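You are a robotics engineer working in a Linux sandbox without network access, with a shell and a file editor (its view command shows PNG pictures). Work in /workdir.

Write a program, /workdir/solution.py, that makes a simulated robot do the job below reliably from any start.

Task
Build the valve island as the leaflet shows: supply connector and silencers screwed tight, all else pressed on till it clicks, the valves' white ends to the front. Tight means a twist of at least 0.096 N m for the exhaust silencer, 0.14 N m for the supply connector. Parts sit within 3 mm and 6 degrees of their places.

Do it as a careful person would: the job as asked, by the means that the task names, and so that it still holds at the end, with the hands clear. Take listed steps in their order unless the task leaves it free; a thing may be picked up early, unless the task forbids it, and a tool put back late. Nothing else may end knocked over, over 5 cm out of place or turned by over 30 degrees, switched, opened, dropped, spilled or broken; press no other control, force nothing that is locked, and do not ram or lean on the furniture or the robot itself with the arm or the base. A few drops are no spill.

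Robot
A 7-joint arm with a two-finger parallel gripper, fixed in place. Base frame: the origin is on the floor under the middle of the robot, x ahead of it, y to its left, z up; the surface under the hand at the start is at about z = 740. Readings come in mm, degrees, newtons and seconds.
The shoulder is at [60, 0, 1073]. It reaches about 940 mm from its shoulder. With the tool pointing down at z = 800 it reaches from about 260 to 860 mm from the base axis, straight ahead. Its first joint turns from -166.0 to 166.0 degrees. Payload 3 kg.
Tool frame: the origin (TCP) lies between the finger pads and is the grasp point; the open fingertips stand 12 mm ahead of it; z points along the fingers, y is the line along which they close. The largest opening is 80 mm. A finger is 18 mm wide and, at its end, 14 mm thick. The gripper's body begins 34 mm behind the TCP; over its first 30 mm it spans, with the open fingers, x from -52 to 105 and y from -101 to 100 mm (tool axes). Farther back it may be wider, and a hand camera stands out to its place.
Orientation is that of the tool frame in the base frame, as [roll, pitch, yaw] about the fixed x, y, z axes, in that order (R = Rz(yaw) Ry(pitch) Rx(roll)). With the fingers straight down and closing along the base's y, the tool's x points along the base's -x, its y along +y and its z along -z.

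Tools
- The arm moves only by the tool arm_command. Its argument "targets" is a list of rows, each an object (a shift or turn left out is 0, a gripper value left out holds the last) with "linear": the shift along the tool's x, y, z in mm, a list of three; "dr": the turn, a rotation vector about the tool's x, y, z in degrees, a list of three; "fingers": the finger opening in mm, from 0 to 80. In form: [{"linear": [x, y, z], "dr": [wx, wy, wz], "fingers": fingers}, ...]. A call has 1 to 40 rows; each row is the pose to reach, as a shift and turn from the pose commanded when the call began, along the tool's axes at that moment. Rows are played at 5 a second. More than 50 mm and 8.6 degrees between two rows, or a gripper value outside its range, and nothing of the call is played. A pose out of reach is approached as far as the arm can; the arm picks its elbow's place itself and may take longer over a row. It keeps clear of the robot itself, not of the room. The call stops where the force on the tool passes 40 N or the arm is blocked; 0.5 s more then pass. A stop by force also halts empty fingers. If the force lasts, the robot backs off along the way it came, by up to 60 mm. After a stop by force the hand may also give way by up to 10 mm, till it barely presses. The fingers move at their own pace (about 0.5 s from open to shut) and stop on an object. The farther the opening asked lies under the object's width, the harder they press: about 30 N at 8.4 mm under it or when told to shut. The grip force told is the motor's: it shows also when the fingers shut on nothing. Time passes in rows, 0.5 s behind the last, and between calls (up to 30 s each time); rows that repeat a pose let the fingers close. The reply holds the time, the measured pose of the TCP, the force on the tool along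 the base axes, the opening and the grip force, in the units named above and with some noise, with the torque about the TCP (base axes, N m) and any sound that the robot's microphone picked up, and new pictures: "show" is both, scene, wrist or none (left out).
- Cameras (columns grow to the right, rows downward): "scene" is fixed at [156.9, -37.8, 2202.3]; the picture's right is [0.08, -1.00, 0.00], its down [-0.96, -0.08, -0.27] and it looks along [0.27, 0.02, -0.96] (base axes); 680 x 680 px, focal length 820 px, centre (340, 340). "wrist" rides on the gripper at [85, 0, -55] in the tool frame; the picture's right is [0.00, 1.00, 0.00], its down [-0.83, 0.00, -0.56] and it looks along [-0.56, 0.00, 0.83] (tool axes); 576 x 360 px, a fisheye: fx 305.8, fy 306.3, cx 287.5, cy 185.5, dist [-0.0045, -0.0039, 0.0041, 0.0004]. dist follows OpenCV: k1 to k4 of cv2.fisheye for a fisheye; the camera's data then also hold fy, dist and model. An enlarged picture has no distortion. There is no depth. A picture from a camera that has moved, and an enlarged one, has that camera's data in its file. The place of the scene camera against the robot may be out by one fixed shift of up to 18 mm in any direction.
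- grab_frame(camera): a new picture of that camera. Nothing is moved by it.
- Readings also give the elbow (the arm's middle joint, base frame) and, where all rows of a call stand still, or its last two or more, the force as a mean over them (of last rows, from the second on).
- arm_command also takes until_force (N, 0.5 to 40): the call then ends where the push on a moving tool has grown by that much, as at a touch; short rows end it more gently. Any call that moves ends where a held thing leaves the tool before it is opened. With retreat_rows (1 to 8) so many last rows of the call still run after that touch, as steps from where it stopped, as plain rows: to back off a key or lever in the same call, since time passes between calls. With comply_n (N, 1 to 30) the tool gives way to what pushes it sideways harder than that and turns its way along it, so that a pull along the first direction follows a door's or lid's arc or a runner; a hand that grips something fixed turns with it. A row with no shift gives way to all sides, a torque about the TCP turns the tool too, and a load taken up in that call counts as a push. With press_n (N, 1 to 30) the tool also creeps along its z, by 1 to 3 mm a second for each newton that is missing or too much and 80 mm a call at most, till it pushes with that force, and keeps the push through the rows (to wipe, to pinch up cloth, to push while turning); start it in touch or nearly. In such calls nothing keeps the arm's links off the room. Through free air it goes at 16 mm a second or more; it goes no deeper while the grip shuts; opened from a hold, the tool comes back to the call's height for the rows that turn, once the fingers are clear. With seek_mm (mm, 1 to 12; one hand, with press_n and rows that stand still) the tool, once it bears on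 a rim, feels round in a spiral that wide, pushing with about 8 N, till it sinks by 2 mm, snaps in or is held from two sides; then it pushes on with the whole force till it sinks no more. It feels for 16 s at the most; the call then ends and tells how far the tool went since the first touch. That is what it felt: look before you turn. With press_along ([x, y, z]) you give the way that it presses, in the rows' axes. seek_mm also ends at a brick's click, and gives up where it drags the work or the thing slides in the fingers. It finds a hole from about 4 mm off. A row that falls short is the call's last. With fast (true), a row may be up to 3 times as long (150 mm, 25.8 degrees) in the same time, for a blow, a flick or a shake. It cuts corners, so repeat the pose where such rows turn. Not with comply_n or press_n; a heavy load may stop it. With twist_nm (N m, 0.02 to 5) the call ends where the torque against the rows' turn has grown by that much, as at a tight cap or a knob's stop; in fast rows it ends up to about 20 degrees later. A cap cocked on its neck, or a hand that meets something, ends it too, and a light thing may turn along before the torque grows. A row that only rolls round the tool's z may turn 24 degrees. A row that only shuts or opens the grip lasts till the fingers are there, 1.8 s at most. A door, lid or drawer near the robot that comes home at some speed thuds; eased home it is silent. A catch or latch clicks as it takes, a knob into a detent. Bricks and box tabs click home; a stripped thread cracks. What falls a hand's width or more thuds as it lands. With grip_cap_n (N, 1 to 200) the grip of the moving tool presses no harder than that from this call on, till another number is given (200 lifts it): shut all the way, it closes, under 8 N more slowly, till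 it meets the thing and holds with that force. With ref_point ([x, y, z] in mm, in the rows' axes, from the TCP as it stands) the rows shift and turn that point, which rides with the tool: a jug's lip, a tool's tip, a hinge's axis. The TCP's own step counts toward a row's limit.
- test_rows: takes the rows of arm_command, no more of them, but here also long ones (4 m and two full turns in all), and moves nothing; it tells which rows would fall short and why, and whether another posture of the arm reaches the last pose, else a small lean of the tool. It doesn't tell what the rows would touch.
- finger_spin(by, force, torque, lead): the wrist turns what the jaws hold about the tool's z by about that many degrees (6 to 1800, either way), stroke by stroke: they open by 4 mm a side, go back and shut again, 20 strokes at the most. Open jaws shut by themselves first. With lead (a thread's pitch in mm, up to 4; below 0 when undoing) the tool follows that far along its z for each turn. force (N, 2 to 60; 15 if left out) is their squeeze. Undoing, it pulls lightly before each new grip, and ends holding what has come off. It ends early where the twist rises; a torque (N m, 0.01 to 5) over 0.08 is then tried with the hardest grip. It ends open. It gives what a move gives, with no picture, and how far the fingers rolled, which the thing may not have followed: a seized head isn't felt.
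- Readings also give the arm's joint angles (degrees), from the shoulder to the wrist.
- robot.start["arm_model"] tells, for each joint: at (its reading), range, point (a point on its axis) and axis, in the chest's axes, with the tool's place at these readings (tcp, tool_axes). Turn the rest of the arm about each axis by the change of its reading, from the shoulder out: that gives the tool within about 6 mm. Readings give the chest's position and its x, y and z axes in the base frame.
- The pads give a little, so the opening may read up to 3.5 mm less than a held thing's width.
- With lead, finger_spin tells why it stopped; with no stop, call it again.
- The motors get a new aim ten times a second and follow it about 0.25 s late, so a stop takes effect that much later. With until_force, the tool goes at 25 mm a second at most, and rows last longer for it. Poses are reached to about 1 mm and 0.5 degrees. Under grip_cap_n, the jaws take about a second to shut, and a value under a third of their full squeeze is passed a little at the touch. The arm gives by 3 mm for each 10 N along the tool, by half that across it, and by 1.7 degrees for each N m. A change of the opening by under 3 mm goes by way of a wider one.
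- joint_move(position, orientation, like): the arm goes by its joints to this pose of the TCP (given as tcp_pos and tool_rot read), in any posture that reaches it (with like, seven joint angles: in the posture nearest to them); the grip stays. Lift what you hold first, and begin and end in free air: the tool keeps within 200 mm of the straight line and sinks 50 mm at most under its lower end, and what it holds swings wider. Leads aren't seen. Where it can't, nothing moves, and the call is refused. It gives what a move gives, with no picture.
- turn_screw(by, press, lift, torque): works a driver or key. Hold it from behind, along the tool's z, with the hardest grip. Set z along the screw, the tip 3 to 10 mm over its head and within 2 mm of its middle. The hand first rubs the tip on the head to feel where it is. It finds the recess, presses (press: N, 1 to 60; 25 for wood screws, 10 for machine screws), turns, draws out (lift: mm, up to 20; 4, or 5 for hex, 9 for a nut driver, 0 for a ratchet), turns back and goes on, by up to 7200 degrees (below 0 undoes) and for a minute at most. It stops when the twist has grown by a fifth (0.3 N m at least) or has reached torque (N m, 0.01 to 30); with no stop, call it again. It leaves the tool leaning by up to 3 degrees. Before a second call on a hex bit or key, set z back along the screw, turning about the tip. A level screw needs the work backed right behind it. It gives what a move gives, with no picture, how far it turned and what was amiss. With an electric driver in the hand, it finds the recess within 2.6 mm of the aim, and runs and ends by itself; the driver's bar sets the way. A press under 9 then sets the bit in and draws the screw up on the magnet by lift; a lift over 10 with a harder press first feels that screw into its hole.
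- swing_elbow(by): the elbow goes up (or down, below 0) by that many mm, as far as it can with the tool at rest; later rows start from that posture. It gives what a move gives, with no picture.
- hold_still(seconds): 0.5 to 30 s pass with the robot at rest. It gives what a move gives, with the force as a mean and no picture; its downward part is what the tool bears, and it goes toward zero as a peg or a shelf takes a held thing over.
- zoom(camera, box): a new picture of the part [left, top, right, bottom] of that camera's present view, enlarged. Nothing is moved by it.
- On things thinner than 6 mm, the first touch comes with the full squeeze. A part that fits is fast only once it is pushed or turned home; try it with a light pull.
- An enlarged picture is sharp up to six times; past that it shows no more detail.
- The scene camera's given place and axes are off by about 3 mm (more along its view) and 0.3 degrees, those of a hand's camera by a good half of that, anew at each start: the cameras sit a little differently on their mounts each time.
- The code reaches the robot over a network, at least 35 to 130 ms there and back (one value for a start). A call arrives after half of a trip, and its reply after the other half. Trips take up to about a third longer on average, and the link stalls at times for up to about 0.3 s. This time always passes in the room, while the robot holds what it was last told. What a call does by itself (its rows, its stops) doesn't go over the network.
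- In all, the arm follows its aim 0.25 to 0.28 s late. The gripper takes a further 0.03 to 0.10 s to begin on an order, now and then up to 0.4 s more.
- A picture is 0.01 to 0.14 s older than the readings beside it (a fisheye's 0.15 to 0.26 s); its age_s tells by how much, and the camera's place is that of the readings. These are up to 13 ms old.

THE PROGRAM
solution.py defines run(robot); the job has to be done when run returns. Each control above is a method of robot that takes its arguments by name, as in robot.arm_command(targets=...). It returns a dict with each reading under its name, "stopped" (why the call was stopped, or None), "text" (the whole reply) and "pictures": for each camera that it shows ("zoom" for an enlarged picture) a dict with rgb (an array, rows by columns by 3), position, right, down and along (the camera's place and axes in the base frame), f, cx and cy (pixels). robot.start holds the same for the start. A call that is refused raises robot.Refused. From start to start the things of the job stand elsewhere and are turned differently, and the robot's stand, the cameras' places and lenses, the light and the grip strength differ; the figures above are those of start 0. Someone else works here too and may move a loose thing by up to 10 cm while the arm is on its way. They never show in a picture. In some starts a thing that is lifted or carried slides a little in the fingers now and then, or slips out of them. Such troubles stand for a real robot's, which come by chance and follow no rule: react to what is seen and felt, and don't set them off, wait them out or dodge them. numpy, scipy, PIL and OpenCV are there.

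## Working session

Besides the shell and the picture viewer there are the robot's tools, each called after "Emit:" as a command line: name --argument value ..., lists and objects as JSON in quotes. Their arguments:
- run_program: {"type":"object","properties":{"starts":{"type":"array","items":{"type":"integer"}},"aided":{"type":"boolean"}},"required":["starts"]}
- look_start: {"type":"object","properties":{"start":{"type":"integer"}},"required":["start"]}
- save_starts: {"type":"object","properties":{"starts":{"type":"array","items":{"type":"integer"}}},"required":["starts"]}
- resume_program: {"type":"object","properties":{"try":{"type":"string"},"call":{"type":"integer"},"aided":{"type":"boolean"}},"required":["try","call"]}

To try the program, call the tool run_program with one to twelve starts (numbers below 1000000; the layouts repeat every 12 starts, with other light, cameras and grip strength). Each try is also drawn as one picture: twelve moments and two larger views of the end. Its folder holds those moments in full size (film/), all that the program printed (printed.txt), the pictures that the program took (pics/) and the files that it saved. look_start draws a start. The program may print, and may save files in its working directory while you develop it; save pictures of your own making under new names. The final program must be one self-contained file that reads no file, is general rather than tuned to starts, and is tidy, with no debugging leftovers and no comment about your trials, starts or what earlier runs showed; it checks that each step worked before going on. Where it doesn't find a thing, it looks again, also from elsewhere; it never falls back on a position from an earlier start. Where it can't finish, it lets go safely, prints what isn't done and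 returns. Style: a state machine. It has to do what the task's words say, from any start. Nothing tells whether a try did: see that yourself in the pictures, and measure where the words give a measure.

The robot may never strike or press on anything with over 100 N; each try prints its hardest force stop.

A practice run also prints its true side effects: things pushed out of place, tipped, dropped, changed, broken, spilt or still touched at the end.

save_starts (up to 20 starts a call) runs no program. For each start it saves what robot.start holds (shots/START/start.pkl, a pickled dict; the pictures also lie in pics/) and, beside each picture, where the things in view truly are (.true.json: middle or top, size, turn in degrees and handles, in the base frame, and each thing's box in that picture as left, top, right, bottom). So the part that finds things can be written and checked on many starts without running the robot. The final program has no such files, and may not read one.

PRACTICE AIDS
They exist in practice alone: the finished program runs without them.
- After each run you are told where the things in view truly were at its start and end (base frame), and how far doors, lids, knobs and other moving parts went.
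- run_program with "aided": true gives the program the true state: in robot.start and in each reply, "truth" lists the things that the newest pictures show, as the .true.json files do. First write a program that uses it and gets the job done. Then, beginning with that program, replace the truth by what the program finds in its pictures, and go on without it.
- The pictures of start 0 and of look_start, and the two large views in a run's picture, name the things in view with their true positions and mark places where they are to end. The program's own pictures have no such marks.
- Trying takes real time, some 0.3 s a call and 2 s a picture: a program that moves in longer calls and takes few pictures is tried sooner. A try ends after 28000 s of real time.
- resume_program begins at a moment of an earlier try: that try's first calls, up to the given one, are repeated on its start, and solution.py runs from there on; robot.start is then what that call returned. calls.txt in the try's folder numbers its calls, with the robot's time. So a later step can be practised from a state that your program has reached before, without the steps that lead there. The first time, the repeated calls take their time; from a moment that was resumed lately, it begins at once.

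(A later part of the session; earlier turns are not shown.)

```bash
cd /workdir; wc -l dev/src/*.py; cat dev/src/80_job.py
```

```text
   85 dev/src/10_geo.py
  140 dev/src/20_parts.py
  102 dev/src/30_cam.py
   97 dev/src/35_man.py
  240 dev/src/40_see.py
  206 dev/src/45_room.py
  133 dev/src/50_arm.py
  238 dev/src/60_plan.py
  489 dev/src/80_job.py
 1730 total


# ---------------------------------------------------------------- the job

THREAD = 1.5    # the ports' pitch


@dataclass
class Step:
    kind: Kind
    place: str
    foot: tuple             # where the part's foot ends, in the manifold's frame
    done: bool = False
    tries: int = 0
    thing: Thing = None     # the part that was put there


def leaflet_steps():
    steps = [Step(CONNECTOR, 'the supply port', (0, 122, -10)),
             Step(SILENCER, 'the rear exhaust port', (30, -122, -9)),
             Step(SILENCER, 'the front exhaust port', (-28, -122, -9))]
    for kind, stations, x, z in ((COVER, [3], 0, 0), (SINGLE, [2, 4], 0, 0), (DOUBLE, [1, 5], 0, 0),
                                 (COIL, [1, 2, 4, 5], 40, 0), (FITTING, [1, 2, 4, 5], -41, -10)):
        steps += [Step(kind, f'station {n}', (x, STATIONS[n - 1], z)) for n in stations]
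    return steps


class Job:
    """The state machine. Each state is a method that returns the next one."""
    TRIES = 20          # picks and searches that one step may take

    def __init__(self, robot):
        self.robot, self.arm = robot, Arm(robot)
        self.steps = leaflet_steps()
        self.mount, self.table_colour, self.room = MOUNT, None, None
        self.survey_views, self.close_views, self.surveys = [], [], 0
        self.step = self.thing = self.plan = self.held = None
        self.missed = []    # the tool's poses in the picks that failed
        self.balks = 0      # how often the held part could not be brought where it should go
        self.inspections = 0

    def run(self):
        state, faults = self.find_manifold, 0
        while state and faults < 12:
            try:
                state = state()
            except Exception as fault:
                print(f'The state {state.__name__} failed: {fault!r}')
                faults += 1
                state = self.give_up if faults > 9 else self.recover if self.step else self.find_manifold
        missing = [f'{step.kind.name} on {step.place}' for step in self.steps if not step.done]
        print('Not done: ' + ', '.join(missing) if missing else 'The valve island is built.')

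    # -- looking and moving

    def look(self, point=None, radius=1000.0):
        """An enlarged picture of what lies round the point, or the widest one."""
        point = moved(self.arm.pose @ MOUNT, 200 * UP) if point is None else point
        reply = self.arm.listen(self.robot.zoom(camera='wrist', box=zoom_box(self.arm.pose, point, radius)))
        view = View(reply['pictures']['zoom'], self.arm.pose, self.arm.gap, self.mount)
        return view if self.table_colour is None else view.develop(self.table_colour)

    def travel(self, pose, opening=None):
        """Goes to a pose by a clear way; False if the arm was stopped."""
        poses = [self.arm.pose]
        for stop in route(self.room, self.arm.pose, pose, max(self.arm.gap, opening or 0), self.held):
            if norm(stop - poses[-1]) > 0.01:
                poses += between(poses[-1], stop, 30 if self.held else 45)
        return self.arm.play(poses[1:] + [pose], opening)

    def overlook(self, point, heading, slope, distance):
        """A wide picture from high up."""
        pose = aimed(point, heading, slope, distance)
        while reach(pose) > REACH - 10 or clearance(hand(pose, 80), self.room.obstacles()) < 25 and reach(pose) > 400:
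            pose = drawn_in(pose, 10)
        self.travel(pose, 80)
        return self.look()

    def lower(self, pose, heights, force):
        """Comes down toward a pose in steps, each making good the last one's miss; False at a touch."""
        return all(self.arm.move(shift(*way_out(pose) * height) @ pose, 5, until_force=force) for height in heights)

    def rise(self, by, **options):
        return self.arm.move(shift(*way_out(self.arm.pose) * by) @ self.arm.pose, 12, **options)

    def release(self):
        """Takes the load off, opens the fingers and draws them off the part."""
        if self.arm.force[2] > 2:
            self.rise(0.2 * self.arm.force[2])
        self.arm.grip(self.plan.release, 3)
        self.held = None
        self.rise(35)

    @property
    def seat(self):
        return self.room.manifold @ shift(*self.step.foot)

    @property
    def gripping(self):
        return -4.5 < self.arm.gap - self.plan.grip.width < 5 + self.plan.grip.skew

    @property
    def in_hand(self):
        return Thing(self.held.kind, self.arm.pose @ self.held.pose)

    @property
    def short(self):
        """How far the held part still stands over its goal."""
        return self.in_hand.pose[2, 3] - self.plan.goal[2, 3]

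    # -- getting to know the table

    def find_manifold(self):
        scene, table = self.robot.start['pictures']['scene'], 740.0
        middle = scene['position'] + scene['along'] * (table - scene['position'][2]) / scene['along'][2]
        for side, out in itertools.product((0, 20, -20, 40, -40, 60, -60), (440, 330)):
            heading = bearing(middle - SHOULDER) + side
            self.arm.move(tool_at(moved(shift(*SHOULDER) @ turn(z=heading), [out, 0, -40]), heading, 10), fingers=80)
            manifold = spot_manifold(self.look(), table + DECK)
            if manifold is not None:
                self.room = Room(manifold)
                return self.survey
        print('The manifold was not found.')
        return None

    def survey(self):
        """Wide pictures of the whole table, each time from other places."""
        manifold, variant = self.room.manifold, self.surveys % 3
        across = np.array([-390, -130, 130, 390] if variant == 0 else [-480, -240, 0, 240, 480])
        rows = [((-130, 19, 330), (110, 29, 360)), ((-230, 12, 330), (50, 14, 330)), ((-170, 22, 360), (170, 26, 380))][variant]
        heading = bearing(manifold[:3, 0]) + (0, 35, -35)[variant]
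        self.survey_views = [self.overlook(moved(manifold, [x, y * way, -20]), heading, slope, distance)
                             for (x, slope, distance), way in zip(rows, (1, -1)) for y in across]
        self.surveys += 1
        if self.table_colour is not None:
            return self.take_stock
        self.table_colour = np.median([view.rgb[100:300].reshape(-1, 3) for view in self.survey_views[:4]], (0, 1))
        self.room.find_leaflet([view.develop(self.table_colour) for view in self.survey_views])
        return self.calibrate

    def calibrate(self):
        """Measures the manifold's pose and the camera's mount: by sight from all sides, the height by a light touch."""
        manifold, views = self.room.manifold, []
        for side, heading, slope in ((-70, 0, 14), (0, 75, 34), (70, 0, 14), (0, 0, 49), (0, -75, 34)):
            pose = aimed(moved(manifold, [0, side, 0]), bearing(manifold[:3, 0]) + heading, slope, 200)
            if clearance(hand(pose, 80), self.room.obstacles()) > 15:
                self.travel(pose, 80)
                views.append(self.look(manifold[:3, 3], 95))
        views += [view for view in self.survey_views if view.sees(manifold[:3, 3])]
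        self.mount, manifold, miss = calibrate(views, manifold)
        if miss > 0.7:
            self.table_colour = None
            return self.find_manifold if self.surveys < 3 else None
        touch = tool_at(moved(manifold, [-5, 97, 12]), bearing(manifold[:3, 0]))
        self.travel(shift(z=25) @ touch, 0)
        if not self.lower(touch, (7,), 3) or not self.arm.move(shift(z=-7) @ touch, 0.7, until_force=3):
            self.arm.play([self.arm.pose] * 5, press_n=3)
            height = self.arm.point[2] - 12
            if abs(height - manifold[2, 3]) < 5:
                self.mount, manifold, _ = calibrate(views, shift(z=height - manifold[2, 3]) @ manifold, felt=True)
        self.rise(30)
        self.room = Room(manifold)
        for view in self.survey_views:
            view.remount(self.mount)
        return self.take_stock

    def take_stock(self):
        room, views = self.room, self.survey_views
        if not room.leaflet and not room.find_leaflet(views) and self.surveys < 3:
            return self.survey
        room.find_trays(views)
        room.update(views, lost=self.step and self.step.kind)
        self.survey_views = []
        return self.next_step

    # -- one part

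    def next_step(self):
        arm, room = self.arm, self.room
        while arm.pops:
            point = arm.pops.pop()
            for step in self.steps:
                if step.thing and not step.kind.twist and norm((step.thing.centre - point)[:2]) < 62:
                    step.done = False
        self.step = next((step for step in self.steps if not step.done and step.tries < self.TRIES), None)
        if not self.step:
            return self.inspect
        if arm.twisted:
            heading = bearing(room.manifold[:3, 3] - SHOULDER)
            if self.travel(tool_at(moved(shift(*SHOULDER) @ turn(z=heading), [420, 0, -60]), heading)):
                arm.untwist()
        self.step.tries += 1
        if self.step.thing:
            return self.feel_top
        things = [thing for thing in room.loose if thing.kind is self.step.kind]
        if not things:
            self.step.tries += 2
            return self.survey
        self.thing = min(things, key=lambda thing: norm(thing.centre - self.seat[:3, 3])
                         + (-1000 if room.on_manifold(thing) else 400 * thing.failures))
        return self.examine

    def examine(self):
        """Looks at the part closely from two sides, and at what stands round it."""
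        room, old = self.room, self.thing
        self.close_views = []
        for pose in viewpoints(room, old):
            self.travel(pose, 80)
            self.close_views.append(self.look(old.centre, 65))
        room.loose.remove(old)
        if not self.close_views:
            return self.next_step
        self.thing = locate(self.close_views, old.kind, old.centre, room.ground(old.centre))
        if min(likeness([view], self.thing) for view in self.close_views) < 0.25 \
                or not room.credible(self.thing, room.fitted):
            self.thing = old
            return self.search
        self.thing.failures = old.failures
        room.update(self.close_views, self.thing)
        return self.read_mark if self.thing.kind.mark else self.choose_grip

    def read_mark(self):
        """Tells which way up the part is. One that may have fallen over is looked at from its sides too."""
        thing, views = self.thing, list(self.close_views)
        for twin in thing.twins if self.step.tries > 1 or thing.tilt > 35 else ():
            contrasts = [mark_contrast(views, other) for other in thing.twins]
            if contrasts.count(None) > 1 and max(contrast or 0 for contrast in contrasts) < MARKED \
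                    and mark_contrast(views, twin) is None:
                self.room.loose.remove(thing)
                pose = facing(self.room, twin)
                self.room.loose.append(thing)
                if pose is not None and self.travel(pose, 80):
                    views.append(self.look(thing.centre, 65))
        thing.pose = right_way_up(views, thing).pose
        return self.choose_grip

    def search(self):
        """Looks round the place where a part was lost, then from other sides, then over the whole table."""
        room, kind = self.room, self.step.kind
        point = self.thing.centre * [1, 1, 0] + UP * room.table
        wanted = sum(step.kind is kind and not step.thing for step in self.steps)
        for sides, slope, distance in (((-40, 40), 20, 300), ((0, 100), 6, 260)):
            views = [self.overlook(point, bearing(point - SHOULDER) + side, slope, distance) for side in sides]
            room.update(views, lost=kind)
            if sum(thing.kind is kind for thing in room.loose) >= wanted:
                return self.next_step
        self.step.tries += 2
        return self.survey

    def choose_grip(self):
        for self.plan in plans(self.room, self.thing, self.seat, self.missed):
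            tools = self.thing.pose @ self.plan.grip.hold, self.plan.goal @ self.plan.grip.hold
            if self.arm.reaches([shift(z=rise) @ tool for tool in tools for rise in (40, 0, 40)]):
                return self.pick
        self.thing.failures += 1
        return self.drag if self.thing.failures > 1 else self.next_step

    def drag(self):
        """Draws a part that cannot be gripped where it lies out into the open."""
        arm, stroke = self.arm, drag_stroke(self.room, self.thing)
        if stroke and self.travel(shift(z=35) @ stroke[0], 0):
            start, way = stroke
            if self.lower(start, (16, 6), 3):
                arm.move(shift(z=-6) @ start, 1.2, until_force=3)
            if arm.stopped:
                touch = arm.pose
                arm.play([shift(*way * share - 2 * UP) @ touch for share in np.linspace(0, 1, 15)], until_force=16)
                self.thing.pose = shift(*(arm.pose - touch)[:2, 3] * (1 if self.thing.kind.boxy else 0.7)) @ self.thing.pose
            self.rise(35)
        return self.next_step

    def pick(self):
        arm, room, thing, plan = self.arm, self.room, self.thing, self.plan
        thing.failures += 1
        tool = thing.pose @ plan.grip.hold
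        if not self.travel(shift(*way_out(tool) * 40) @ tool, plan.grip.opening):
            self.missed.append(tool)
            return self.recover
        view = self.look(thing.centre, 42)
        if likeness([view], thing) < 0.3:
            return self.examine
        slack = [1, 1, 0.3, 0.3, 0.3, 2 if thing.kind.boxy else 0.01]
        thing.pose, _ = fit_edges(self.close_views + [view] * 2, thing.kind, thing.pose, slack, (1.5, 0.8))
        tool = thing.pose @ plan.grip.hold
        if self.lower(tool, (16, 7, 0), 7) and norm(arm.point - tool[:3, 3]) < 2.5:
            arm.grip(0, 3)
            if self.gripping:
                self.held, self.balks = self.feel_hold(), 0
                room.loose.remove(thing)
                return self.carry if self.rise(14, until_force=15) else self.let_go
            arm.grip(plan.grip.opening, 3)
        self.missed.append(tool)
        return self.recover

    def feel_hold(self):
        """The part's pose in the fingers, which have centred and squared it, made exact by a picture."""
        tool, kind = self.arm.pose, self.thing.kind
        held = inv(tool) @ self.thing.pose
        centre = moved(held, kind.centre) * [1, 0, 1]
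        if self.plan.grip.skew:
            return Thing(kind, held)
        held = shift(*centre) @ swing(held[:3, :3] @ self.plan.grip.hold[:3, 1], [0, 1, 0]) @ placed(held, 0) @ shift(*-kind.centre)
        view = self.look(moved(tool, centre), 36)
        pose, _ = fit_edges([view], kind, tool @ held, [0.5, 0.1, 0.05, 0.2, 0.3, 0.2], (1.5, 0.8, 0.6), pad_frame(tool))
        return Thing(kind, inv(tool) @ pose)

    def follow_slide(self):
        """Follows a part that has slid in the fingers; False if it is gone."""
        if not self.gripping:
            return False
        slide, _ = slide_of(self.look(self.in_hand.centre, 40), self.in_hand)
        if slide >= 2:
            self.held.pose = inv(self.arm.pose) @ shift(*-slide * way_out(self.arm.pose)) @ self.in_hand.pose
        return True

    def carry(self):
        above = shift(z=55 if self.plan.seated else 30) @ self.plan.goal @ inv(self.held.pose)
        if not self.travel(above) or not self.gripping:
            return self.recover
        if not self.plan.seated:
            return self.set_down
        return self.screw if self.held.kind.twist else self.press

    def line_up(self):
        """Brings the part down to just over its seat; False if it is lost or twice touched something on the way."""
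        heights = self.held.kind.entry - self.step.foot[2] + np.array([20, 12, 6, 2])
        self.arm.heard = ''
        for _ in range(2):
            if not self.follow_slide():
                return False
            if self.lower(self.plan.goal @ inv(self.held.pose), heights, 6) or 'snap' in self.arm.heard:
                return self.gripping
            self.rise(30, until_force=15)
        return False

    def sink(self, depth, force):
        """Goes straight down till the part stands this far over its goal or the push has grown to the force."""
        self.arm.move(shift(z=depth) @ self.plan.goal @ inv(self.held.pose), 1.2, until_force=force)

    def feel_in(self, force):
        self.arm.play([self.arm.pose] * 2, press_n=force, seek_mm=3, press_along=(-self.arm.pose[2, :3]).tolist())

    def press(self):
        arm = self.arm
        if not self.line_up():
            return self.recover
        if 'snap' not in arm.heard:
            self.sink(-4, 12)
        if 'snap' not in arm.heard and self.gripping:
            self.feel_in(18)
        if 'snap' not in arm.heard:
            return self.recover
        self.release()
        return self.confirm

    def screw(self):
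        arm, kind = self.arm, self.held.kind
        if not self.line_up():
            return self.recover
        self.sink(1, 5)
        if self.short > 7.5:
            self.feel_in(8)
        if self.short > 7.5 or not self.gripping:
            return self.recover
        for _ in range(7):
            arm.note(self.robot.finger_spin(by=360, force=15, torque=kind.twist, lead=THREAD))
            if arm.stopped:
                break
        if 'torque' not in arm.stopped:
            return self.unscrew
        self.held = None
        arm.grip(self.plan.grip.width + 16)
        self.rise(35)
        return self.confirm

    def unscrew(self):
        """Takes a part out again that did not go home."""
        arm, kind = self.arm, self.step.kind
        self.held = None
        self.travel(self.plan.goal @ shift(z=30) @ self.plan.grip.hold, self.plan.grip.width + 16)
        self.lower(self.plan.goal @ self.plan.grip.hold, (12, 3), 7)
        arm.note(self.robot.finger_spin(by=-1800, force=30, torque=2 * kind.twist, lead=-THREAD))
        arm.grip(self.plan.grip.width + 16)
        self.rise(35)
        self.thing = Thing(kind, shift(z=6) @ self.seat)
        return self.search

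    def set_down(self):
        if self.lower(self.plan.goal @ inv(self.held.pose), (14, 6), 4):
            self.sink(-20, 3)
        self.thing = self.in_hand
        self.release()
        self.room.loose.append(self.thing)
        self.step.tries += 1
        return self.examine if self.step.tries < self.TRIES else self.next_step

    # -- after a mishap

    def recover(self):
        """Backs off. A part that is still held goes to a free spot; one that is lost is looked for."""
        if not self.held:
            self.rise(40)
            return self.next_step
        self.balks += 1
        if not self.gripping or self.balks > 3 or not self.rise(30, until_force=15):
            return self.let_go
        grip = replace(self.plan.grip, cost=0, hold=inv(self.held.pose))
        for rests in ([turn()], ON_A_SIDE):
            for plan in cheapest(relays(self.room, self.in_hand, [grip], rests), 10):
                if self.arm.reaches([shift(z=rise) @ plan.goal @ grip.hold for rise in (40, 0)]):
                    self.plan = plan
                    return self.carry
        return self.let_go

    def let_go(self):
        """Opens the fingers where they are, but not before what they hold rests on something."""
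        arm = self.arm
        if self.gripping and arm.force[2] < 2:
            arm.move(shift(z=self.room.table - 8 - self.in_hand.lowest) @ arm.pose, 3, until_force=4)
        self.thing, self.held = self.in_hand, None
        arm.grip(self.plan.grip.width + 6, 3)
        self.rise(40)
        return self.search

    # -- checking

    def seen_seated(self, views, step):
        """Whether the pictures show the step's part in its place."""
        seat = self.room.manifold @ shift(*step.foot)
        starts = [seat @ turn(z=spin) for spin in ((0, 20, 40) if step.kind.twist else (0,))]
        slack = [1, 1, 1, 1, 1, 8 if step.kind.twist else 1]
        pose, support = max((fit_edges(views, step.kind, start, slack, (2.5, 1.5, 0.8)) for start in starts),
                            key=lambda fit: fit[1])
        score = 0.6 * likeness(views, Thing(step.kind, pose)) + 0.6 * support
        return norm(pose[:3, 3] - seat[:3, 3]) < 2.2 and score > 0.35

    def confirm(self):
        step = self.step
        step.thing = Thing(step.kind, self.seat)
        self.room.fitted.append(step.thing)
        self.arm.grip(60)
        step.done = self.seen_seated([self.look(step.thing.centre, 42)], step)
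        return self.next_step

    def feel_top(self):
        """Where there is doubt of a part, presses on it with the shut fingers, which also tells its height."""
        arm, step = self.arm, self.step
        tools = [tool_at(moved(self.seat, [0, 0, step.kind.height + 12]), bearing(self.seat[:3, 0]) + heading)
                 for heading in (0, 90)]
        around = self.room.obstacles(step.thing.centre, step.thing)
        tool = max(tools, key=lambda tool: clearance(hand(shift(z=-2) @ tool, 0), around))
        self.travel(shift(z=30) @ tool, 0)
        touched = not self.lower(tool, (14, 5), 4) or not arm.move(shift(z=-8) @ tool, 1.2, until_force=3 if step.kind.twist else 12)
        over = arm.point[2] - tool[2, 3]
        self.rise(35)
        step.done = abs(over) < 2.2
        if step.done:
            return self.next_step
        self.room.fitted.remove(step.thing)
        self.thing, step.thing = step.thing, None
        return self.unscrew if touched and step.kind.twist else self.search

    def inspect(self):
        """Looks along the whole island; a part that is not seen in its place is felt."""
        manifold, views = self.room.manifold, []
        heading = bearing(manifold[:3, 0])
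        self.inspections += 1
        if self.inspections == 1:
            for side in (120, 50, -50, -120):
                point = moved(manifold, [0, side, 15])
                self.travel(aimed(point, heading, 14, 210), 80)
                views.append(self.look(point, 110))
            for step in self.steps:
                if step.done:
                    nearest = sorted(views, key=lambda view: norm(view.eye - step.thing.centre))[:2]
                    step.done = self.seen_seated(nearest, step)
            return self.next_step
        self.overlook(manifold[:3, 3], heading, 25, 330)
        return None

    def give_up(self):
        if self.held:
            self.let_go()
        self.rise(60)
        return None


def run(robot):
    Job(robot).run()
```

```bash
cd /workdir; cat dev/src/50_arm.py dev/src/60_plan.py; cat dev/dbg.py; cat dev/mk.sh dev/ed.py
```

```text
# ---------------------------------------------------------------- the arm

SHOULDER = np.array([60.0, 0.0, 1073.0])
UPPER_ARM, FOREARM, REACH = 326.6, 392.8, 708.0
ROLL_MIDDLE, ROLL_SPAN = 45.0, 150.0     # headings that the last joint allows, against the arm's bearing


def roll(tool):
    """The tool's heading against the arm's bearing, in the last joint's range."""
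    return wrap(split(tool)[1] - bearing(tool[:3, 3] - SHOULDER), ROLL_MIDDLE)


def wrist(tool):
    """Where the wrist stands from the shoulder, along the tool and across it."""
    flange = tool[:3, 3] - 207 * tool[:3, 2] - SHOULDER
    along = flange @ tool[:3, 2]
    return along, norm(flange - along * tool[:3, 2]) - 88


def reach(tool):
    return math.hypot(*wrist(tool))


def wrist_bend(tool):
    """The sixth joint's angle, roughly."""
    span = reach(tool)
    forearm = np.clip((span ** 2 + FOREARM ** 2 - UPPER_ARM ** 2) / (2 * span * FOREARM), -1, 1)
    return bearing(wrist(tool)) - math.degrees(math.acos(forearm)) - 12.1


def drawn_in(tool, by):
    """The same attitude, nearer to the robot."""
    return shift(*-by * unit((tool[:3, 3] - SHOULDER) * [1, 1, 0])) @ tool


def hand(tool, opening):
    """The fingers, the gripper's body, the camera and the wrist as boxes."""
    boxes = []
    for side in (-1, 1):
        knuckle = tool @ shift(0, side * (opening / 2 + 14.3), -4)
        boxes += [Box(knuckle, (-9, 9), (0, -side * 14.3), (0, 16)),
                  Box(knuckle @ turn(x=side * 30), (-11, 11), (0, -side * 13), (-30, 0))]
    return boxes + [Box(tool, *spans) for spans in (
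        ((-23, 23), (-103, 103), (-100, -34)), ((-54, 110), (-22, 22), (-100, -48)),
        ((-33, 33), (-103, 103), (-100, -64)), ((-55, 55), (-55, 55), (-270, -100)))]


def between(start, end, step=45.0, twist=8.0):
    """Poses along the straight line, rolling the way round that the last joint allows."""
    (slant0, heading0), (slant1, _) = split(start), split(end)
    spin = roll(end) - roll(start) + wrap(bearing(end[:3, 3] - SHOULDER) - bearing(start[:3, 3] - SHOULDER))
    if norm(rotvec(inv(start) @ end)) < 25:
        spin = wrap(spin)
    way = end[:3, 3] - start[:3, 3]
    count = max(1, math.ceil(max(norm(way) / step, math.hypot(spin, norm(slant1 - slant0)) * 1.05 / twist)))
    if norm(slant1 - slant0) > 5:
        count = max(count, math.ceil((abs(spin) + norm(slant1 - slant0)) / twist))
    return [shift(*start[:3, 3] + way * t) @ turn(*slant0 + (slant1 - slant0) * t) @ turn(z=heading0 + spin * t) @ DOWN
            for t in np.arange(1, count + 1) / count]


class Arm:
    """Keeps the latest readings and turns poses in the base frame into rows."""

    def __init__(self, robot):
        self.robot = robot
        self.heard = ''
        self.pops = []          # where the tool was when a part was heard to come loose
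        self.note(robot.start)

    def note(self, reply):
        self.pose = shift(*reply['tcp_pos'])
        self.pose[:3, :3] = Rotation.from_euler('xyz', reply['tool_rot'], degrees=True).as_matrix()
        self.gap = reply['finger_gap']
        self.force = np.array(reply.get('mean force', reply['wrist_force']), float)
        self.joints = reply['joint angles']
        self.stopped = reply['stopped'] or ''
        return self.listen(reply)

    def listen(self, reply):
        sounds = str(reply.get('heard', ''))
        self.heard += sounds
        if 'pop' in sounds:
            self.pops.append(self.point)
        return reply

    @property
    def point(self):
        return self.pose[:3, 3].copy()

    def rows(self, poses, fingers=None):
        steps = [inv(self.pose) @ pose for pose in poses]
        grip = {} if fingers is None else {'fingers': float(np.clip(fingers, 0, 80))}
        return [dict(linear=step[:3, 3].tolist(), dr=rotvec(step).tolist(), **grip) for step in steps]

    def reaches(self, stops):
        """Whether the arm can go through these poses, one after the other."""
        poses = [self.pose]
        for stop in stops:
            poses += between(poses[-1], stop, 300, 30)
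        return 'would fall short' not in self.listen(self.robot.test_rows(targets=self.rows(poses[1:41])))

    def play(self, poses, fingers=None, **options):
        """Runs through the poses; False if the arm was stopped on the way."""
        while poses:
            count = 1
            while count < min(len(poses), 40) and norm(rotvec(inv(self.pose) @ poses[count])) < 165:
                count += 1
            self.note(self.robot.arm_command(targets=self.rows(poses[:count], fingers), **options))
            if self.stopped:
                return False
            poses = poses[count:]
            if poses:
                poses = between(self.pose, poses[0])[:-1] + poses
        return True

    def move(self, pose, step=45.0, fingers=None, **options):
        return self.play(between(self.pose, pose, step) + [pose], fingers, **options)

    def grip(self, opening, rows=2, **options):
        self.note(self.robot.arm_command(targets=[dict(fingers=float(np.clip(opening, 0, 80)))] * rows, **options))

    @property
    def twisted(self):
        """Whether the elbow has wandered far from its place over the line to the hand."""
        return max(abs(self.joints[0] - bearing(self.point - SHOULDER)), abs(self.joints[2])) > 65

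    def untwist(self):
        angles = Rotation.from_matrix(self.pose[:3, :3]).as_euler('xyz', degrees=True)
        like = [bearing(self.point - SHOULDER), 0, 0, 120, 0, 60, -roll(self.pose)]
        self.note(self.robot.joint_move(position=self.point.tolist(), orientation=angles.tolist(), like=like))



# ---------------------------------------------------------------- planning

ON_A_SIDE = [turn(x=90), turn(x=-90), turn(y=90), turn(y=-90)]


@dataclass
class Grip:
    cost: float
    hold: np.ndarray        # the tool in the part's frame
    width: float            # of the part between the pads
    skew: float             # by how much more it stands out, if it is taken askew
    opening: float = 0.0


@dataclass
class Plan:
    """How a part is taken and where it goes: to its seat, or to a free spot for a new grip."""
    cost: float
    grip: Grip
    goal: np.ndarray        # the part's pose at the end
    release: float
    seated: bool


def stance(tool, width, spares, obstacles, least):
    """What it costs to stand there with the fingers open round this width, and the best opening for it."""
    span, turned, bend = reach(tool), roll(tool), wrist_bend(tool)
    found = math.inf, width
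    if span < REACH and abs(turned - ROLL_MIDDLE) < ROLL_SPAN and bend > -15:
        cost = 0.2 * (max(0, span - 680) + max(0, -bend)) + 0.01 * abs(turned - 20) + 0.06 * angle(tool[:3, 2], -UP)
        for spare in spares:
            gap = clearance(hand(tool, width + spare), obstacles)
            if gap >= least:
                found = min(found, (cost + max(0, 6 - min(gap, spare / 2)), width + spare))
            if gap > spare / 2 or gap < -12:
                break
    return found


def grips(thing, awkward):
    """The ways to grip a part as it lies; the awkward ones are off its middle or askew."""
    kind, upright = thing.kind, thing.tilt < 35
    up = thing.pose[2, :3]
    asides = (-4.5, 0, 4.5) if awkward else (0,)
    skews = (-26, -13, 0, 13, 26) if awkward and (kind.boxy or 35 < thing.tilt < 145) else (0,)
    offs, lifts = ((-20, -14, -8, -4, 0, 4), (0, 4, 8)) if awkward else ((-8, -4, 0, 4), (0, 3, 6))
    places = list(itertools.product((0, 3, 6), (0,)) if upright else itertools.product(offs, lifts))
    floor = thing.lowest - thing.pose[2, 3]
    for headings, width, breadth in kind.faces:
        if not kind.boxy and 35 < thing.tilt < 145:
            headings, breadth = (bearing(up), bearing(-up)), 0
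        face = np.array([[u, 0, z] for u in np.linspace(-breadth, breadth, breadth + 1) for z in np.arange(*kind.flank)])
        for heading, lean in itertools.product(headings, range(-180, 180, 10)):
            attitude = turn(z=heading) @ DOWN @ turn(y=lean)
            if abs(up @ attitude[:3, 1]) > 0.45 or angle(attitude[:3, 2], -up) > (42 if upright else 62):
                continue
            rise = unit(up - attitude[:3, 1] * (up @ attitude[:3, 1]))
            for (off, lift), aside in itertools.product(places, asides):
                height = kind.grip + off if thing.tilt < 145 else off + 8
                tips = 12 * abs(up @ attitude[:3, 2]) + 9 * abs(up @ attitude[:3, 0])
                lift += 0 if upright else max(0, floor + 1.2 + tips - height * up[2])
                hold = placed(attitude, height * UP + lift * rise + aside * np.cross(rise, attitude[:3, 1]))
                touch = moved(inv(hold) @ turn(z=heading), face)[:, ::2]
                touch = touch[(abs(touch[:, 0]) <= 8.5) & (touch[:, 1] >= -7.5) & (touch[:, 1] <= 11.5)]
                extent = norm(np.ptp(touch, axis=0)) if len(touch) else 0
                cost = 0.3 * abs(off) + 0.5 * max(0, 14 - extent) + 0.03 * abs(lean) + 0.4 * abs(aside)
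                for skew in skews if extent >= 7 else ():
                    if not skew or width < 30:
                        slope = math.radians(abs(skew))
                        wider = width / math.cos(slope) + (18 + 2 * abs(aside)) * math.tan(slope) - width
                        about = shift(*kind.centre) @ turn(*up * skew) @ shift(*-kind.centre)
                        yield Grip(cost + 0.3 * abs(skew), about @ hold, width, wider)


def end_grips(thing):
    """The ways to grip a lying part by its two ends, which only serve to get it out of a corner."""
    for way, lean, aside, lift in itertools.product((1, -1), range(-45, 46, 15), (-4.5, 0, 4.5), (0, 3)):
        closing = way * thing.pose[:3, 2]
        tool = tool_at((0, 0, 0), bearing(closing) - 90)
        tool = swing(tool[:3, 1], closing) @ tool
        point = thing.centre + aside * tool[:3, 0]
        tool = tool @ turn(y=lean)
        point[2] = max(point[2], thing.lowest + 1.2 + 12 * abs(tool[2, 2]) + 9 * abs(tool[2, 0])) + lift
        if abs(closing[2]) < 0.3:
            yield Grip(3 + 0.4 * (abs(aside) + lift), inv(thing.pose) @ placed(tool, point), thing.kind.height, 0)


def seatings(room, thing, seat, picks):
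    """The plans that bring the part straight to its seat. What is screwed must be held on the tool's axis."""
    kind, around = thing.kind, room.obstacles(seat[:3, 3], thing)
    fit = [grip for grip in picks if not grip.skew and angle(grip.hold[:3, 2], -UP) < (1 if kind.twist else 31)
           and not (kind.twist and norm(grip.hold[:2, 3]) > 0.5) and thing.tilt < 35]
    for grip in fit[:80]:
        spins = range(0, 360, kind.symmetry) if kind.boxy else np.arange(-90, 91, 30) - split(grip.hold)[1]
        for goal in (seat @ turn(z=spin) for spin in spins):
            strain, release = stance(goal @ grip.hold, grip.width, (12, 8, 5.5, 1.7), around, 0.5)
            yield Plan(grip.cost + strain + 0.1 * angle(grip.hold[:3, 2], -UP), grip, goal, release, True)


def rightings(room, thing):
    """The grips of a lying part in which it can be stood on the table."""
    return [grip for grip in grips(thing, False) if abs(grip.hold[2, 1]) < 0.1 and angle(grip.hold[:3, 2], -UP) < 62
            and clearance(hand(shift(z=room.table) @ grip.hold, 60), [room.top]) > 1.5]


def relays(room, thing, picks, rests):
    """The plans that set the part down on a free spot in one of these attitudes.

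    A part laid on its side may be let go just over the table, and lies so that it can be righted."""
    spots = room.free_spots(thing)[:2]
    for rest in rests:
        rest = shift(z=-Thing(thing.kind, rest).lowest) @ rest
        lying = rest[2, 2] < 0.5
        fit = [(grip, max(0, 2 - clearance(hand(shift(z=room.table) @ rest @ grip.hold, 60), [room.top])))
               for grip in picks if abs((rest @ grip.hold)[2, 1]) < 0.1 and angle((rest @ grip.hold)[:3, 2], -UP) < 62]
        fit = [(grip, hover) for grip, hover in fit if hover < (12 if lying else 0.5)][:40]
        onward = rightings(room, Thing(thing.kind, rest)) if fit and lying else []
        for spot, yaw in itertools.product(spots if fit else (), range(-180, 180, 30)):
            around, goal = room.obstacles(spot, thing), placed(room.manifold, spot) @ turn(z=yaw) @ rest
            later = min([40 * lying] + [stance(goal @ grip.hold, grip.width, (16,), around, 1.5)[0] for grip in onward])
            for grip, hover in fit:
                end = shift(z=hover) @ goal
                strain, release = stance(end @ grip.hold, grip.width + grip.skew, (16,), around, 1.5)
                cost = grip.cost + strain + later + 0.5 * hover + 0.01 * abs(yaw) * thing.kind.boxy
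                yield Plan(cost, grip, end, release, False)


def cheapest(options, count, limit=math.inf):
    return sorted((option for option in options if option.cost < limit), key=lambda option: option.cost)[:count]


def open_grips(room, thing, candidates, missed):
    """Those of the grips that the hand can get to, the best first; one like a pick that failed counts as worse."""
    around, picks = room.obstacles(thing.centre, thing), list(candidates)
    for grip in picks:
        tool = thing.pose @ grip.hold
        strain, grip.opening = stance(tool, grip.width + grip.skew, (16, 11, 7), around, 1.5)
        grip.cost += strain + 5 * sum(norm((tool - other)[:3, 3]) < 25 and norm((tool - other)[:3, :3]) < 0.4 for other in missed)
    return cheapest(picks, 1000)


def plans(room, thing, seat, missed=()):
    """Ways to get the part on, the best first: to its seat, else upright to a free spot, else there at all."""
    for awkward in (False, True):
        picks = open_grips(room, thing, grips(thing, awkward), missed)
        yield from cheapest(seatings(room, thing, seat, picks), 12, 30)
        yield from cheapest(relays(room, thing, picks, [turn()]), 40, 60)
    if thing.tilt > 35:
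        picks = cheapest(picks + open_grips(room, thing, end_grips(thing), missed), 1000)
        yield from cheapest(relays(room, thing, picks, ON_A_SIDE), 40)


def drag_stroke(room, thing):
    """How shut fingers can draw the part by its top toward open ground: their first pose and their way, or None."""
    around = room.obstacles(thing.centre, thing)
    beside = [box for box in around if box.corners[:, 2].max() > thing.lowest + 3]
    top = thing.centre + UP * (thing.centre[2] - thing.lowest)
    ways = []
    for heading in range(0, 360, 15):
        way = moved(turn(z=heading), [45, 0, 0])
        gaps = [clearance([bounds(Thing(thing.kind, shift(*way * far) @ thing.pose))], beside) for far in (0, 0.3, 0.6, 1, 2)]
        if min(gaps[:4]) > min(gaps[0], 1) - 3:
            too_far = max(0, norm((top + way - SHOULDER)[:2]) - 680)
            ways.append((min(gaps[3], 25) + 0.5 * min(gaps[4], 25) - 0.3 * too_far, heading, way))
    best = math.inf, None
    for gain, heading, way in sorted(ways, key=lambda entry: -entry[0])[:8]:
        for side, lean, x, y in itertools.product(range(0, 360, 45), (0, -20, 20), (0, 6), (-6, 0, 6)):
            start = tool_at(top + moved(turn(z=heading), [x, y, 0]), heading + side, lean) @ shift(z=-12)
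            start = shift(z=9 * abs(start[2, 0])) @ start
            cost = 0.3 * (x + abs(y)) - gain
            cost += max(stance(shift(*way * far - 2 * UP) @ start, 0, (0,), around, 1)[0] for far in (0, 0.5, 1))
            if cost < best[0]:
                best = cost, (start, way)
    return best[1]


def aimed(point, heading, slope, distance, off=0.0):
    """The tool's pose that sets the camera so far from the point, looking down on it at this angle from the plumb.

    The point then lies by off degrees toward the top of the picture."""
    tool = tool_at((0, 0, 0), heading, 34.2 - slope - off)
    ray = moved(turn(z=heading) @ turn(y=-slope), -UP)
    return placed(tool, point - distance * ray - (tool @ MOUNT)[:3, 3])


def sights(room, thing, distance):
    """The poses from which the hand camera can look at the part, each with its cost and the camera's place."""
    point = thing.centre
    around = room.obstacles(point, thing)
    for heading, (slope, off) in itertools.product(range(-90, 181, 30), ((12, 12), (24, 10), (36, 0), (50, -5))):
        tool = aimed(point, bearing(point - SHOULDER) + heading, slope, distance, off)
        if reach(tool) < REACH - 5 and wrist_bend(tool) > -15 and abs(roll(tool) - ROLL_MIDDLE) < ROLL_SPAN \
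                and clearance(hand(tool, 80), around) > 20:
            eye = (tool @ MOUNT)[:3, 3]
            hidden = np.mean([any(box.crossed(point + UP * rise, eye) for box in around[1:]) for rise in (-6, 4, 12)])
            yield 10 * hidden + abs(heading) / 60 + abs(slope - 26) / 12, tool, eye


def viewpoints(room, thing, distance=195.0):
    """Two poses from which the hand camera sees the part well, from different sides."""
    pairs = [(a[0] + b[0] + 0.3 * max(0, 24 - angle(a[2] - thing.centre, b[2] - thing.centre)), a[1], b[1])
             for a, b in itertools.combinations(sights(room, thing, distance), 2)]
    if not pairs:
        return viewpoints(room, thing, distance + 40) if distance < 350 else []
    return min(pairs, key=lambda pair: pair[0])[1:]


def facing(room, thing):
    """A pose from which the hand camera sees the part's mark, or None."""
    point, normal = thing.mark
    options = [(cost, tool) for cost, tool, eye in sights(room, thing, 195.0) if angle(eye - point, normal) < 60]
    return min(options, key=lambda option: option[0])[1] if options else None


def route(room, start, end, opening, held=None):
    """Stops on a clear way: up, across and down, drawn in toward the robot where the leaflet asks for it.

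    A part is carried no higher than it needs to be."""
    obstacles, found = room.obstacles(), None
    ways = [(115, 0), (150, 0), (115, 60), (150, 60), (150, 130), (200, 130), (260, 180)]
    if held:
        hang = max(15, *(pose[2, 3] - Thing(held.kind, pose @ held.pose).lowest for pose in (start, end)))
        ways = [(hang + 28, 0)] * int(norm((end - start)[:2, 3]) < 120) + [(hang + 62, 0)] + ways
    for cruise, back in ways:
        first, last = (shift(*way_out(pose) * max(0, room.table + cruise - pose[2, 3])) @ pose for pose in (start, end))
        stops = [first] + [drawn_in(pose, back) if back and reach(pose) > 480 else pose for pose in (first, last)] + [last]
        while max(map(reach, stops)) > REACH + 4:
            stops = [drawn_in(pose, 5) if reach(pose) > REACH + 4 else pose for pose in stops]
        poses = [pose for a, b in zip(stops, stops[1:]) for pose in between(a, b, 30, 10)]
        gap = min(clearance(hand(pose, opening) + ([bounds(Thing(held.kind, pose @ held.pose))] if held else []), obstacles)
                  for pose in poses)
        if found is None or gap > found[0] + 1:
            found = gap, stops + [end]
        if gap > 10:
            break
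    return found[1]


# ================= development logging
import pickle, time
_S = dict(shots=[], t=0.0, truth=None, state='', job=None)
_S['hook'] = None
def _f(a, n=1): return np.round(np.asarray(a, float), n).tolist()
def _log(*a): print(f"{_S['t']:6.0f}", *a)
def _true(kind, point):
    c = [t for t in (_S['truth'] or []) if t['name'] == kind.name]
    return min(c, key=lambda t: norm(np.array(t['centre']) - point)) if c else None
def _err(th):
    t = _true(th.kind, th.centre)
    if not t: return ''
    sy = th.kind.symmetry
    dy = (bearing(th.pose[:3, 0]) - t['yaw'] - 90 + sy / 2) % sy - sy / 2 if th.kind.boxy else 0
    return f"err{_f(th.centre - t['centre'])} dyaw {dy:.1f} tilt {th.tilt:.1f}/{t['tilt']}"
class _Robot:
    def __init__(s, r): s._r = r; s.start = r.start; s.Refused = r.Refused
    def __getattr__(s, n):
        f = getattr(s._r, n)
        def g(**k):
            if _S['hook']: _S['hook'](n, k)
            rep = f(**k)
            if _S.pop('fake', None): rep = dict(rep, stopped='left the tool (test)')
            pass; _S['t'] = rep.get('time_s', _S['t']); j = _S['job']
            if n == 'zoom':
                _S['truth'] = rep.get('truth'); p = dict(rep['pictures']['zoom']); p['rgb'] = cv2.imencode('.png', p['rgb'])[1]
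                _S['shots'].append(dict(tag=_S['state'], pic=p, tool=j.arm.pose.copy(), gap=j.arm.gap, truth=rep.get('truth'), t=_S['t'], mount=j.mount,
                    kind=j.step and j.step.kind.name, held=j.held and j.held.pose, thing=j.thing and j.thing.pose, hold=j.plan and j.plan.grip.hold, M=j.room and j.room.manifold, table=j.table_colour))
            elif n == 'test_rows':
                if 'would fall short' in rep: _log('   short:', rep['would fall short'][:90])
            elif rep.get('stopped') or rep.get('heard') or n == 'finger_spin' or 'seek_mm' in k or 'press_n' in k or n == 'joint_move':
                _log('   >', n[:4], {a: b for a, b in k.items() if a not in ('targets', 'press_along')}, '|', (rep.get('stopped') or '')[:110], '|', rep.get('heard', ''), '| p', rep['tcp_pos'], 'F', rep['wrist_force'], 'T', rep['torque'], 'gap', rep['finger_gap'], rep.get('fingers rolled', ''))
            return rep
        return g
def _wrap(name, after=None, state=True):
    f = getattr(Job, name)
    def g(j, *a, **k):
        if state: _S['state'] = name
        c = time.process_time(); r = f(j, *a, **k)
        extra = after(j, r, *a) if after else ''
        if extra is not None: _log(name, '->', getattr(r, '__name__', r if isinstance(r, bool) else ''), f'({time.process_time() - c:.1f}s #{len(_S["shots"])})', extra)
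        return r
    g.__name__ = name
    setattr(Job, name, g)
def _inM(j, p): return _f(moved(inv(j.room.manifold), p))
def _off(j):
    e = inv(j.plan.goal) @ j.arm.pose @ j.held.pose; M = j.room.manifold[:3, :3].T @ j.plan.goal[:3, :3]
    return f"off {_f(M @ e[:3, 3], 2)} rot {_f(M @ rotvec(e))} F {_f(j.arm.force)} gap {j.arm.gap}"
def _heldtxt(j, th):
    return f"held c{_f(th.centre, 2)} r{_f(rotvec(th.pose @ j.plan.grip.hold))} s{th.score:.2f}"
for _n in ('find_manifold', 'survey', 'search', 'pick', 'carry', 'press', 'screw', 'set_down', 'let_go', 'recover', 'unscrew', 'feel_top', 'drag', 'give_up'): _wrap(_n)
_wrap('read_mark', lambda j, r: f'tilt {j.thing.tilt:.0f} {_err(j.thing)}' if j.thing.tilt > 10 or j.step.tries > 1 else None)
_wrap('inspect', lambda j, r: ''.join('+' if s.done else 'N' for s in j.steps))
_wrap('calibrate', lambda j, r: f"M {_f(j.room.manifold[:3, 3], 2)} {bearing(j.room.manifold[:3, 0]):.2f} mount {_f((inv(MOUNT) @ j.mount)[:3, 3], 2)}")
_wrap('take_stock', lambda j, r: ' '.join(f"{t.kind.name[:4]}{t.score:.2f}" for t in j.room.loose) + f" n={len(j.room.loose)}")
_wrap('next_step', lambda j, r: j.step and f"=== {j.step.kind.name} {j.step.place} try {j.step.tries} J{_f(j.arm.joints, 0)}")
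_wrap('confirm', lambda j, r: f"done {j.step.done} {_err(j.step.thing)}")
_wrap('examine', lambda j, r: f"{_inM(j, j.thing.centre)} tilt {j.thing.tilt:.0f} s{j.thing.score:.2f} {_err(j.thing)} loose {len(j.room.loose)}")
def _plan(j, r):
    p = j.plan
    if r.__name__ != 'pick': return ''
    a, b = j.thing.pose @ p.grip.hold, p.goal @ p.grip.hold
    return f"cost {p.cost:.1f} seated {p.seated} w {p.grip.width} open {p.grip.opening} rel {p.release} at {_f(p.grip.hold[:3, 3])} lean {angle(p.grip.hold[:3, 2], -UP):.0f} roll {roll(a):.0f}/{roll(b):.0f} reach {reach(a):.0f}/{reach(b):.0f}"
_wrap('choose_grip', _plan)
def _slide(j):
    t = _true(j.held.kind, j.in_hand.centre)
    return f"true-in-tool {_f(moved(inv(j.arm.pose), t['centre']))} tilt {t['tilt']}" if t else ''
def _fh(j, r):
    _S['h0'] = r.pose.copy(); h = j.held; j.held = r; t = _slide(j); j.held = h
    return f"{_heldtxt(j, r)} {t} gap {j.arm.gap}"
_wrap('feel_hold', _fh, False)
_wrap('follow_slide', lambda j, r: f"{'same' if np.allclose(j.held.pose, _S['h0']) else 'SLID'} {_heldtxt(j, j.held)} {_slide(j)} ownTilt {j.in_hand.tilt:.0f} gap {j.arm.gap}", False)
for _n in ('line_up', 'sink', 'feel_in'): _wrap(_n, lambda j, r, *a: _off(j), False)
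def run(robot):
    t0 = time.time(); j = Job(_Robot(robot)); _S['job'] = j
    try: j.run()
    finally:
        pickle.dump(_S['shots'], open('shots.pkl', 'wb'))
        print('\n' * 3 + ' ' * 1400); print('real', round(time.time() - t0), 'sim', round(_S['t']), 'done', sum(s.done for s in j.steps), 'tries', [s.tries for s in j.steps])
cd /workdir; cat dev/src/*.py dev/dbg.py $@ > solution.py; python3 -c "import solution"
def sub(path, old, new, count=1):
    s=open(path).read(); assert s.count(old)>=1, (path, old[:60]); open(path,'w').write(s.replace(old,new,count))
def between_(path,a,b,new):
    s=open(path).read(); i=s.index(a); j=s.index(b,i); open(path,'w').write(s[:i]+new+s[j:])
G,K,C,MN,S,R,A,P,J=['/workdir/dev/src/'+n+'.py' for n in '10_geo 20_parts 30_cam 35_man 40_see 45_room 50_arm 60_plan 80_job'.split()]
D='/workdir/dev/dbg.py'
```

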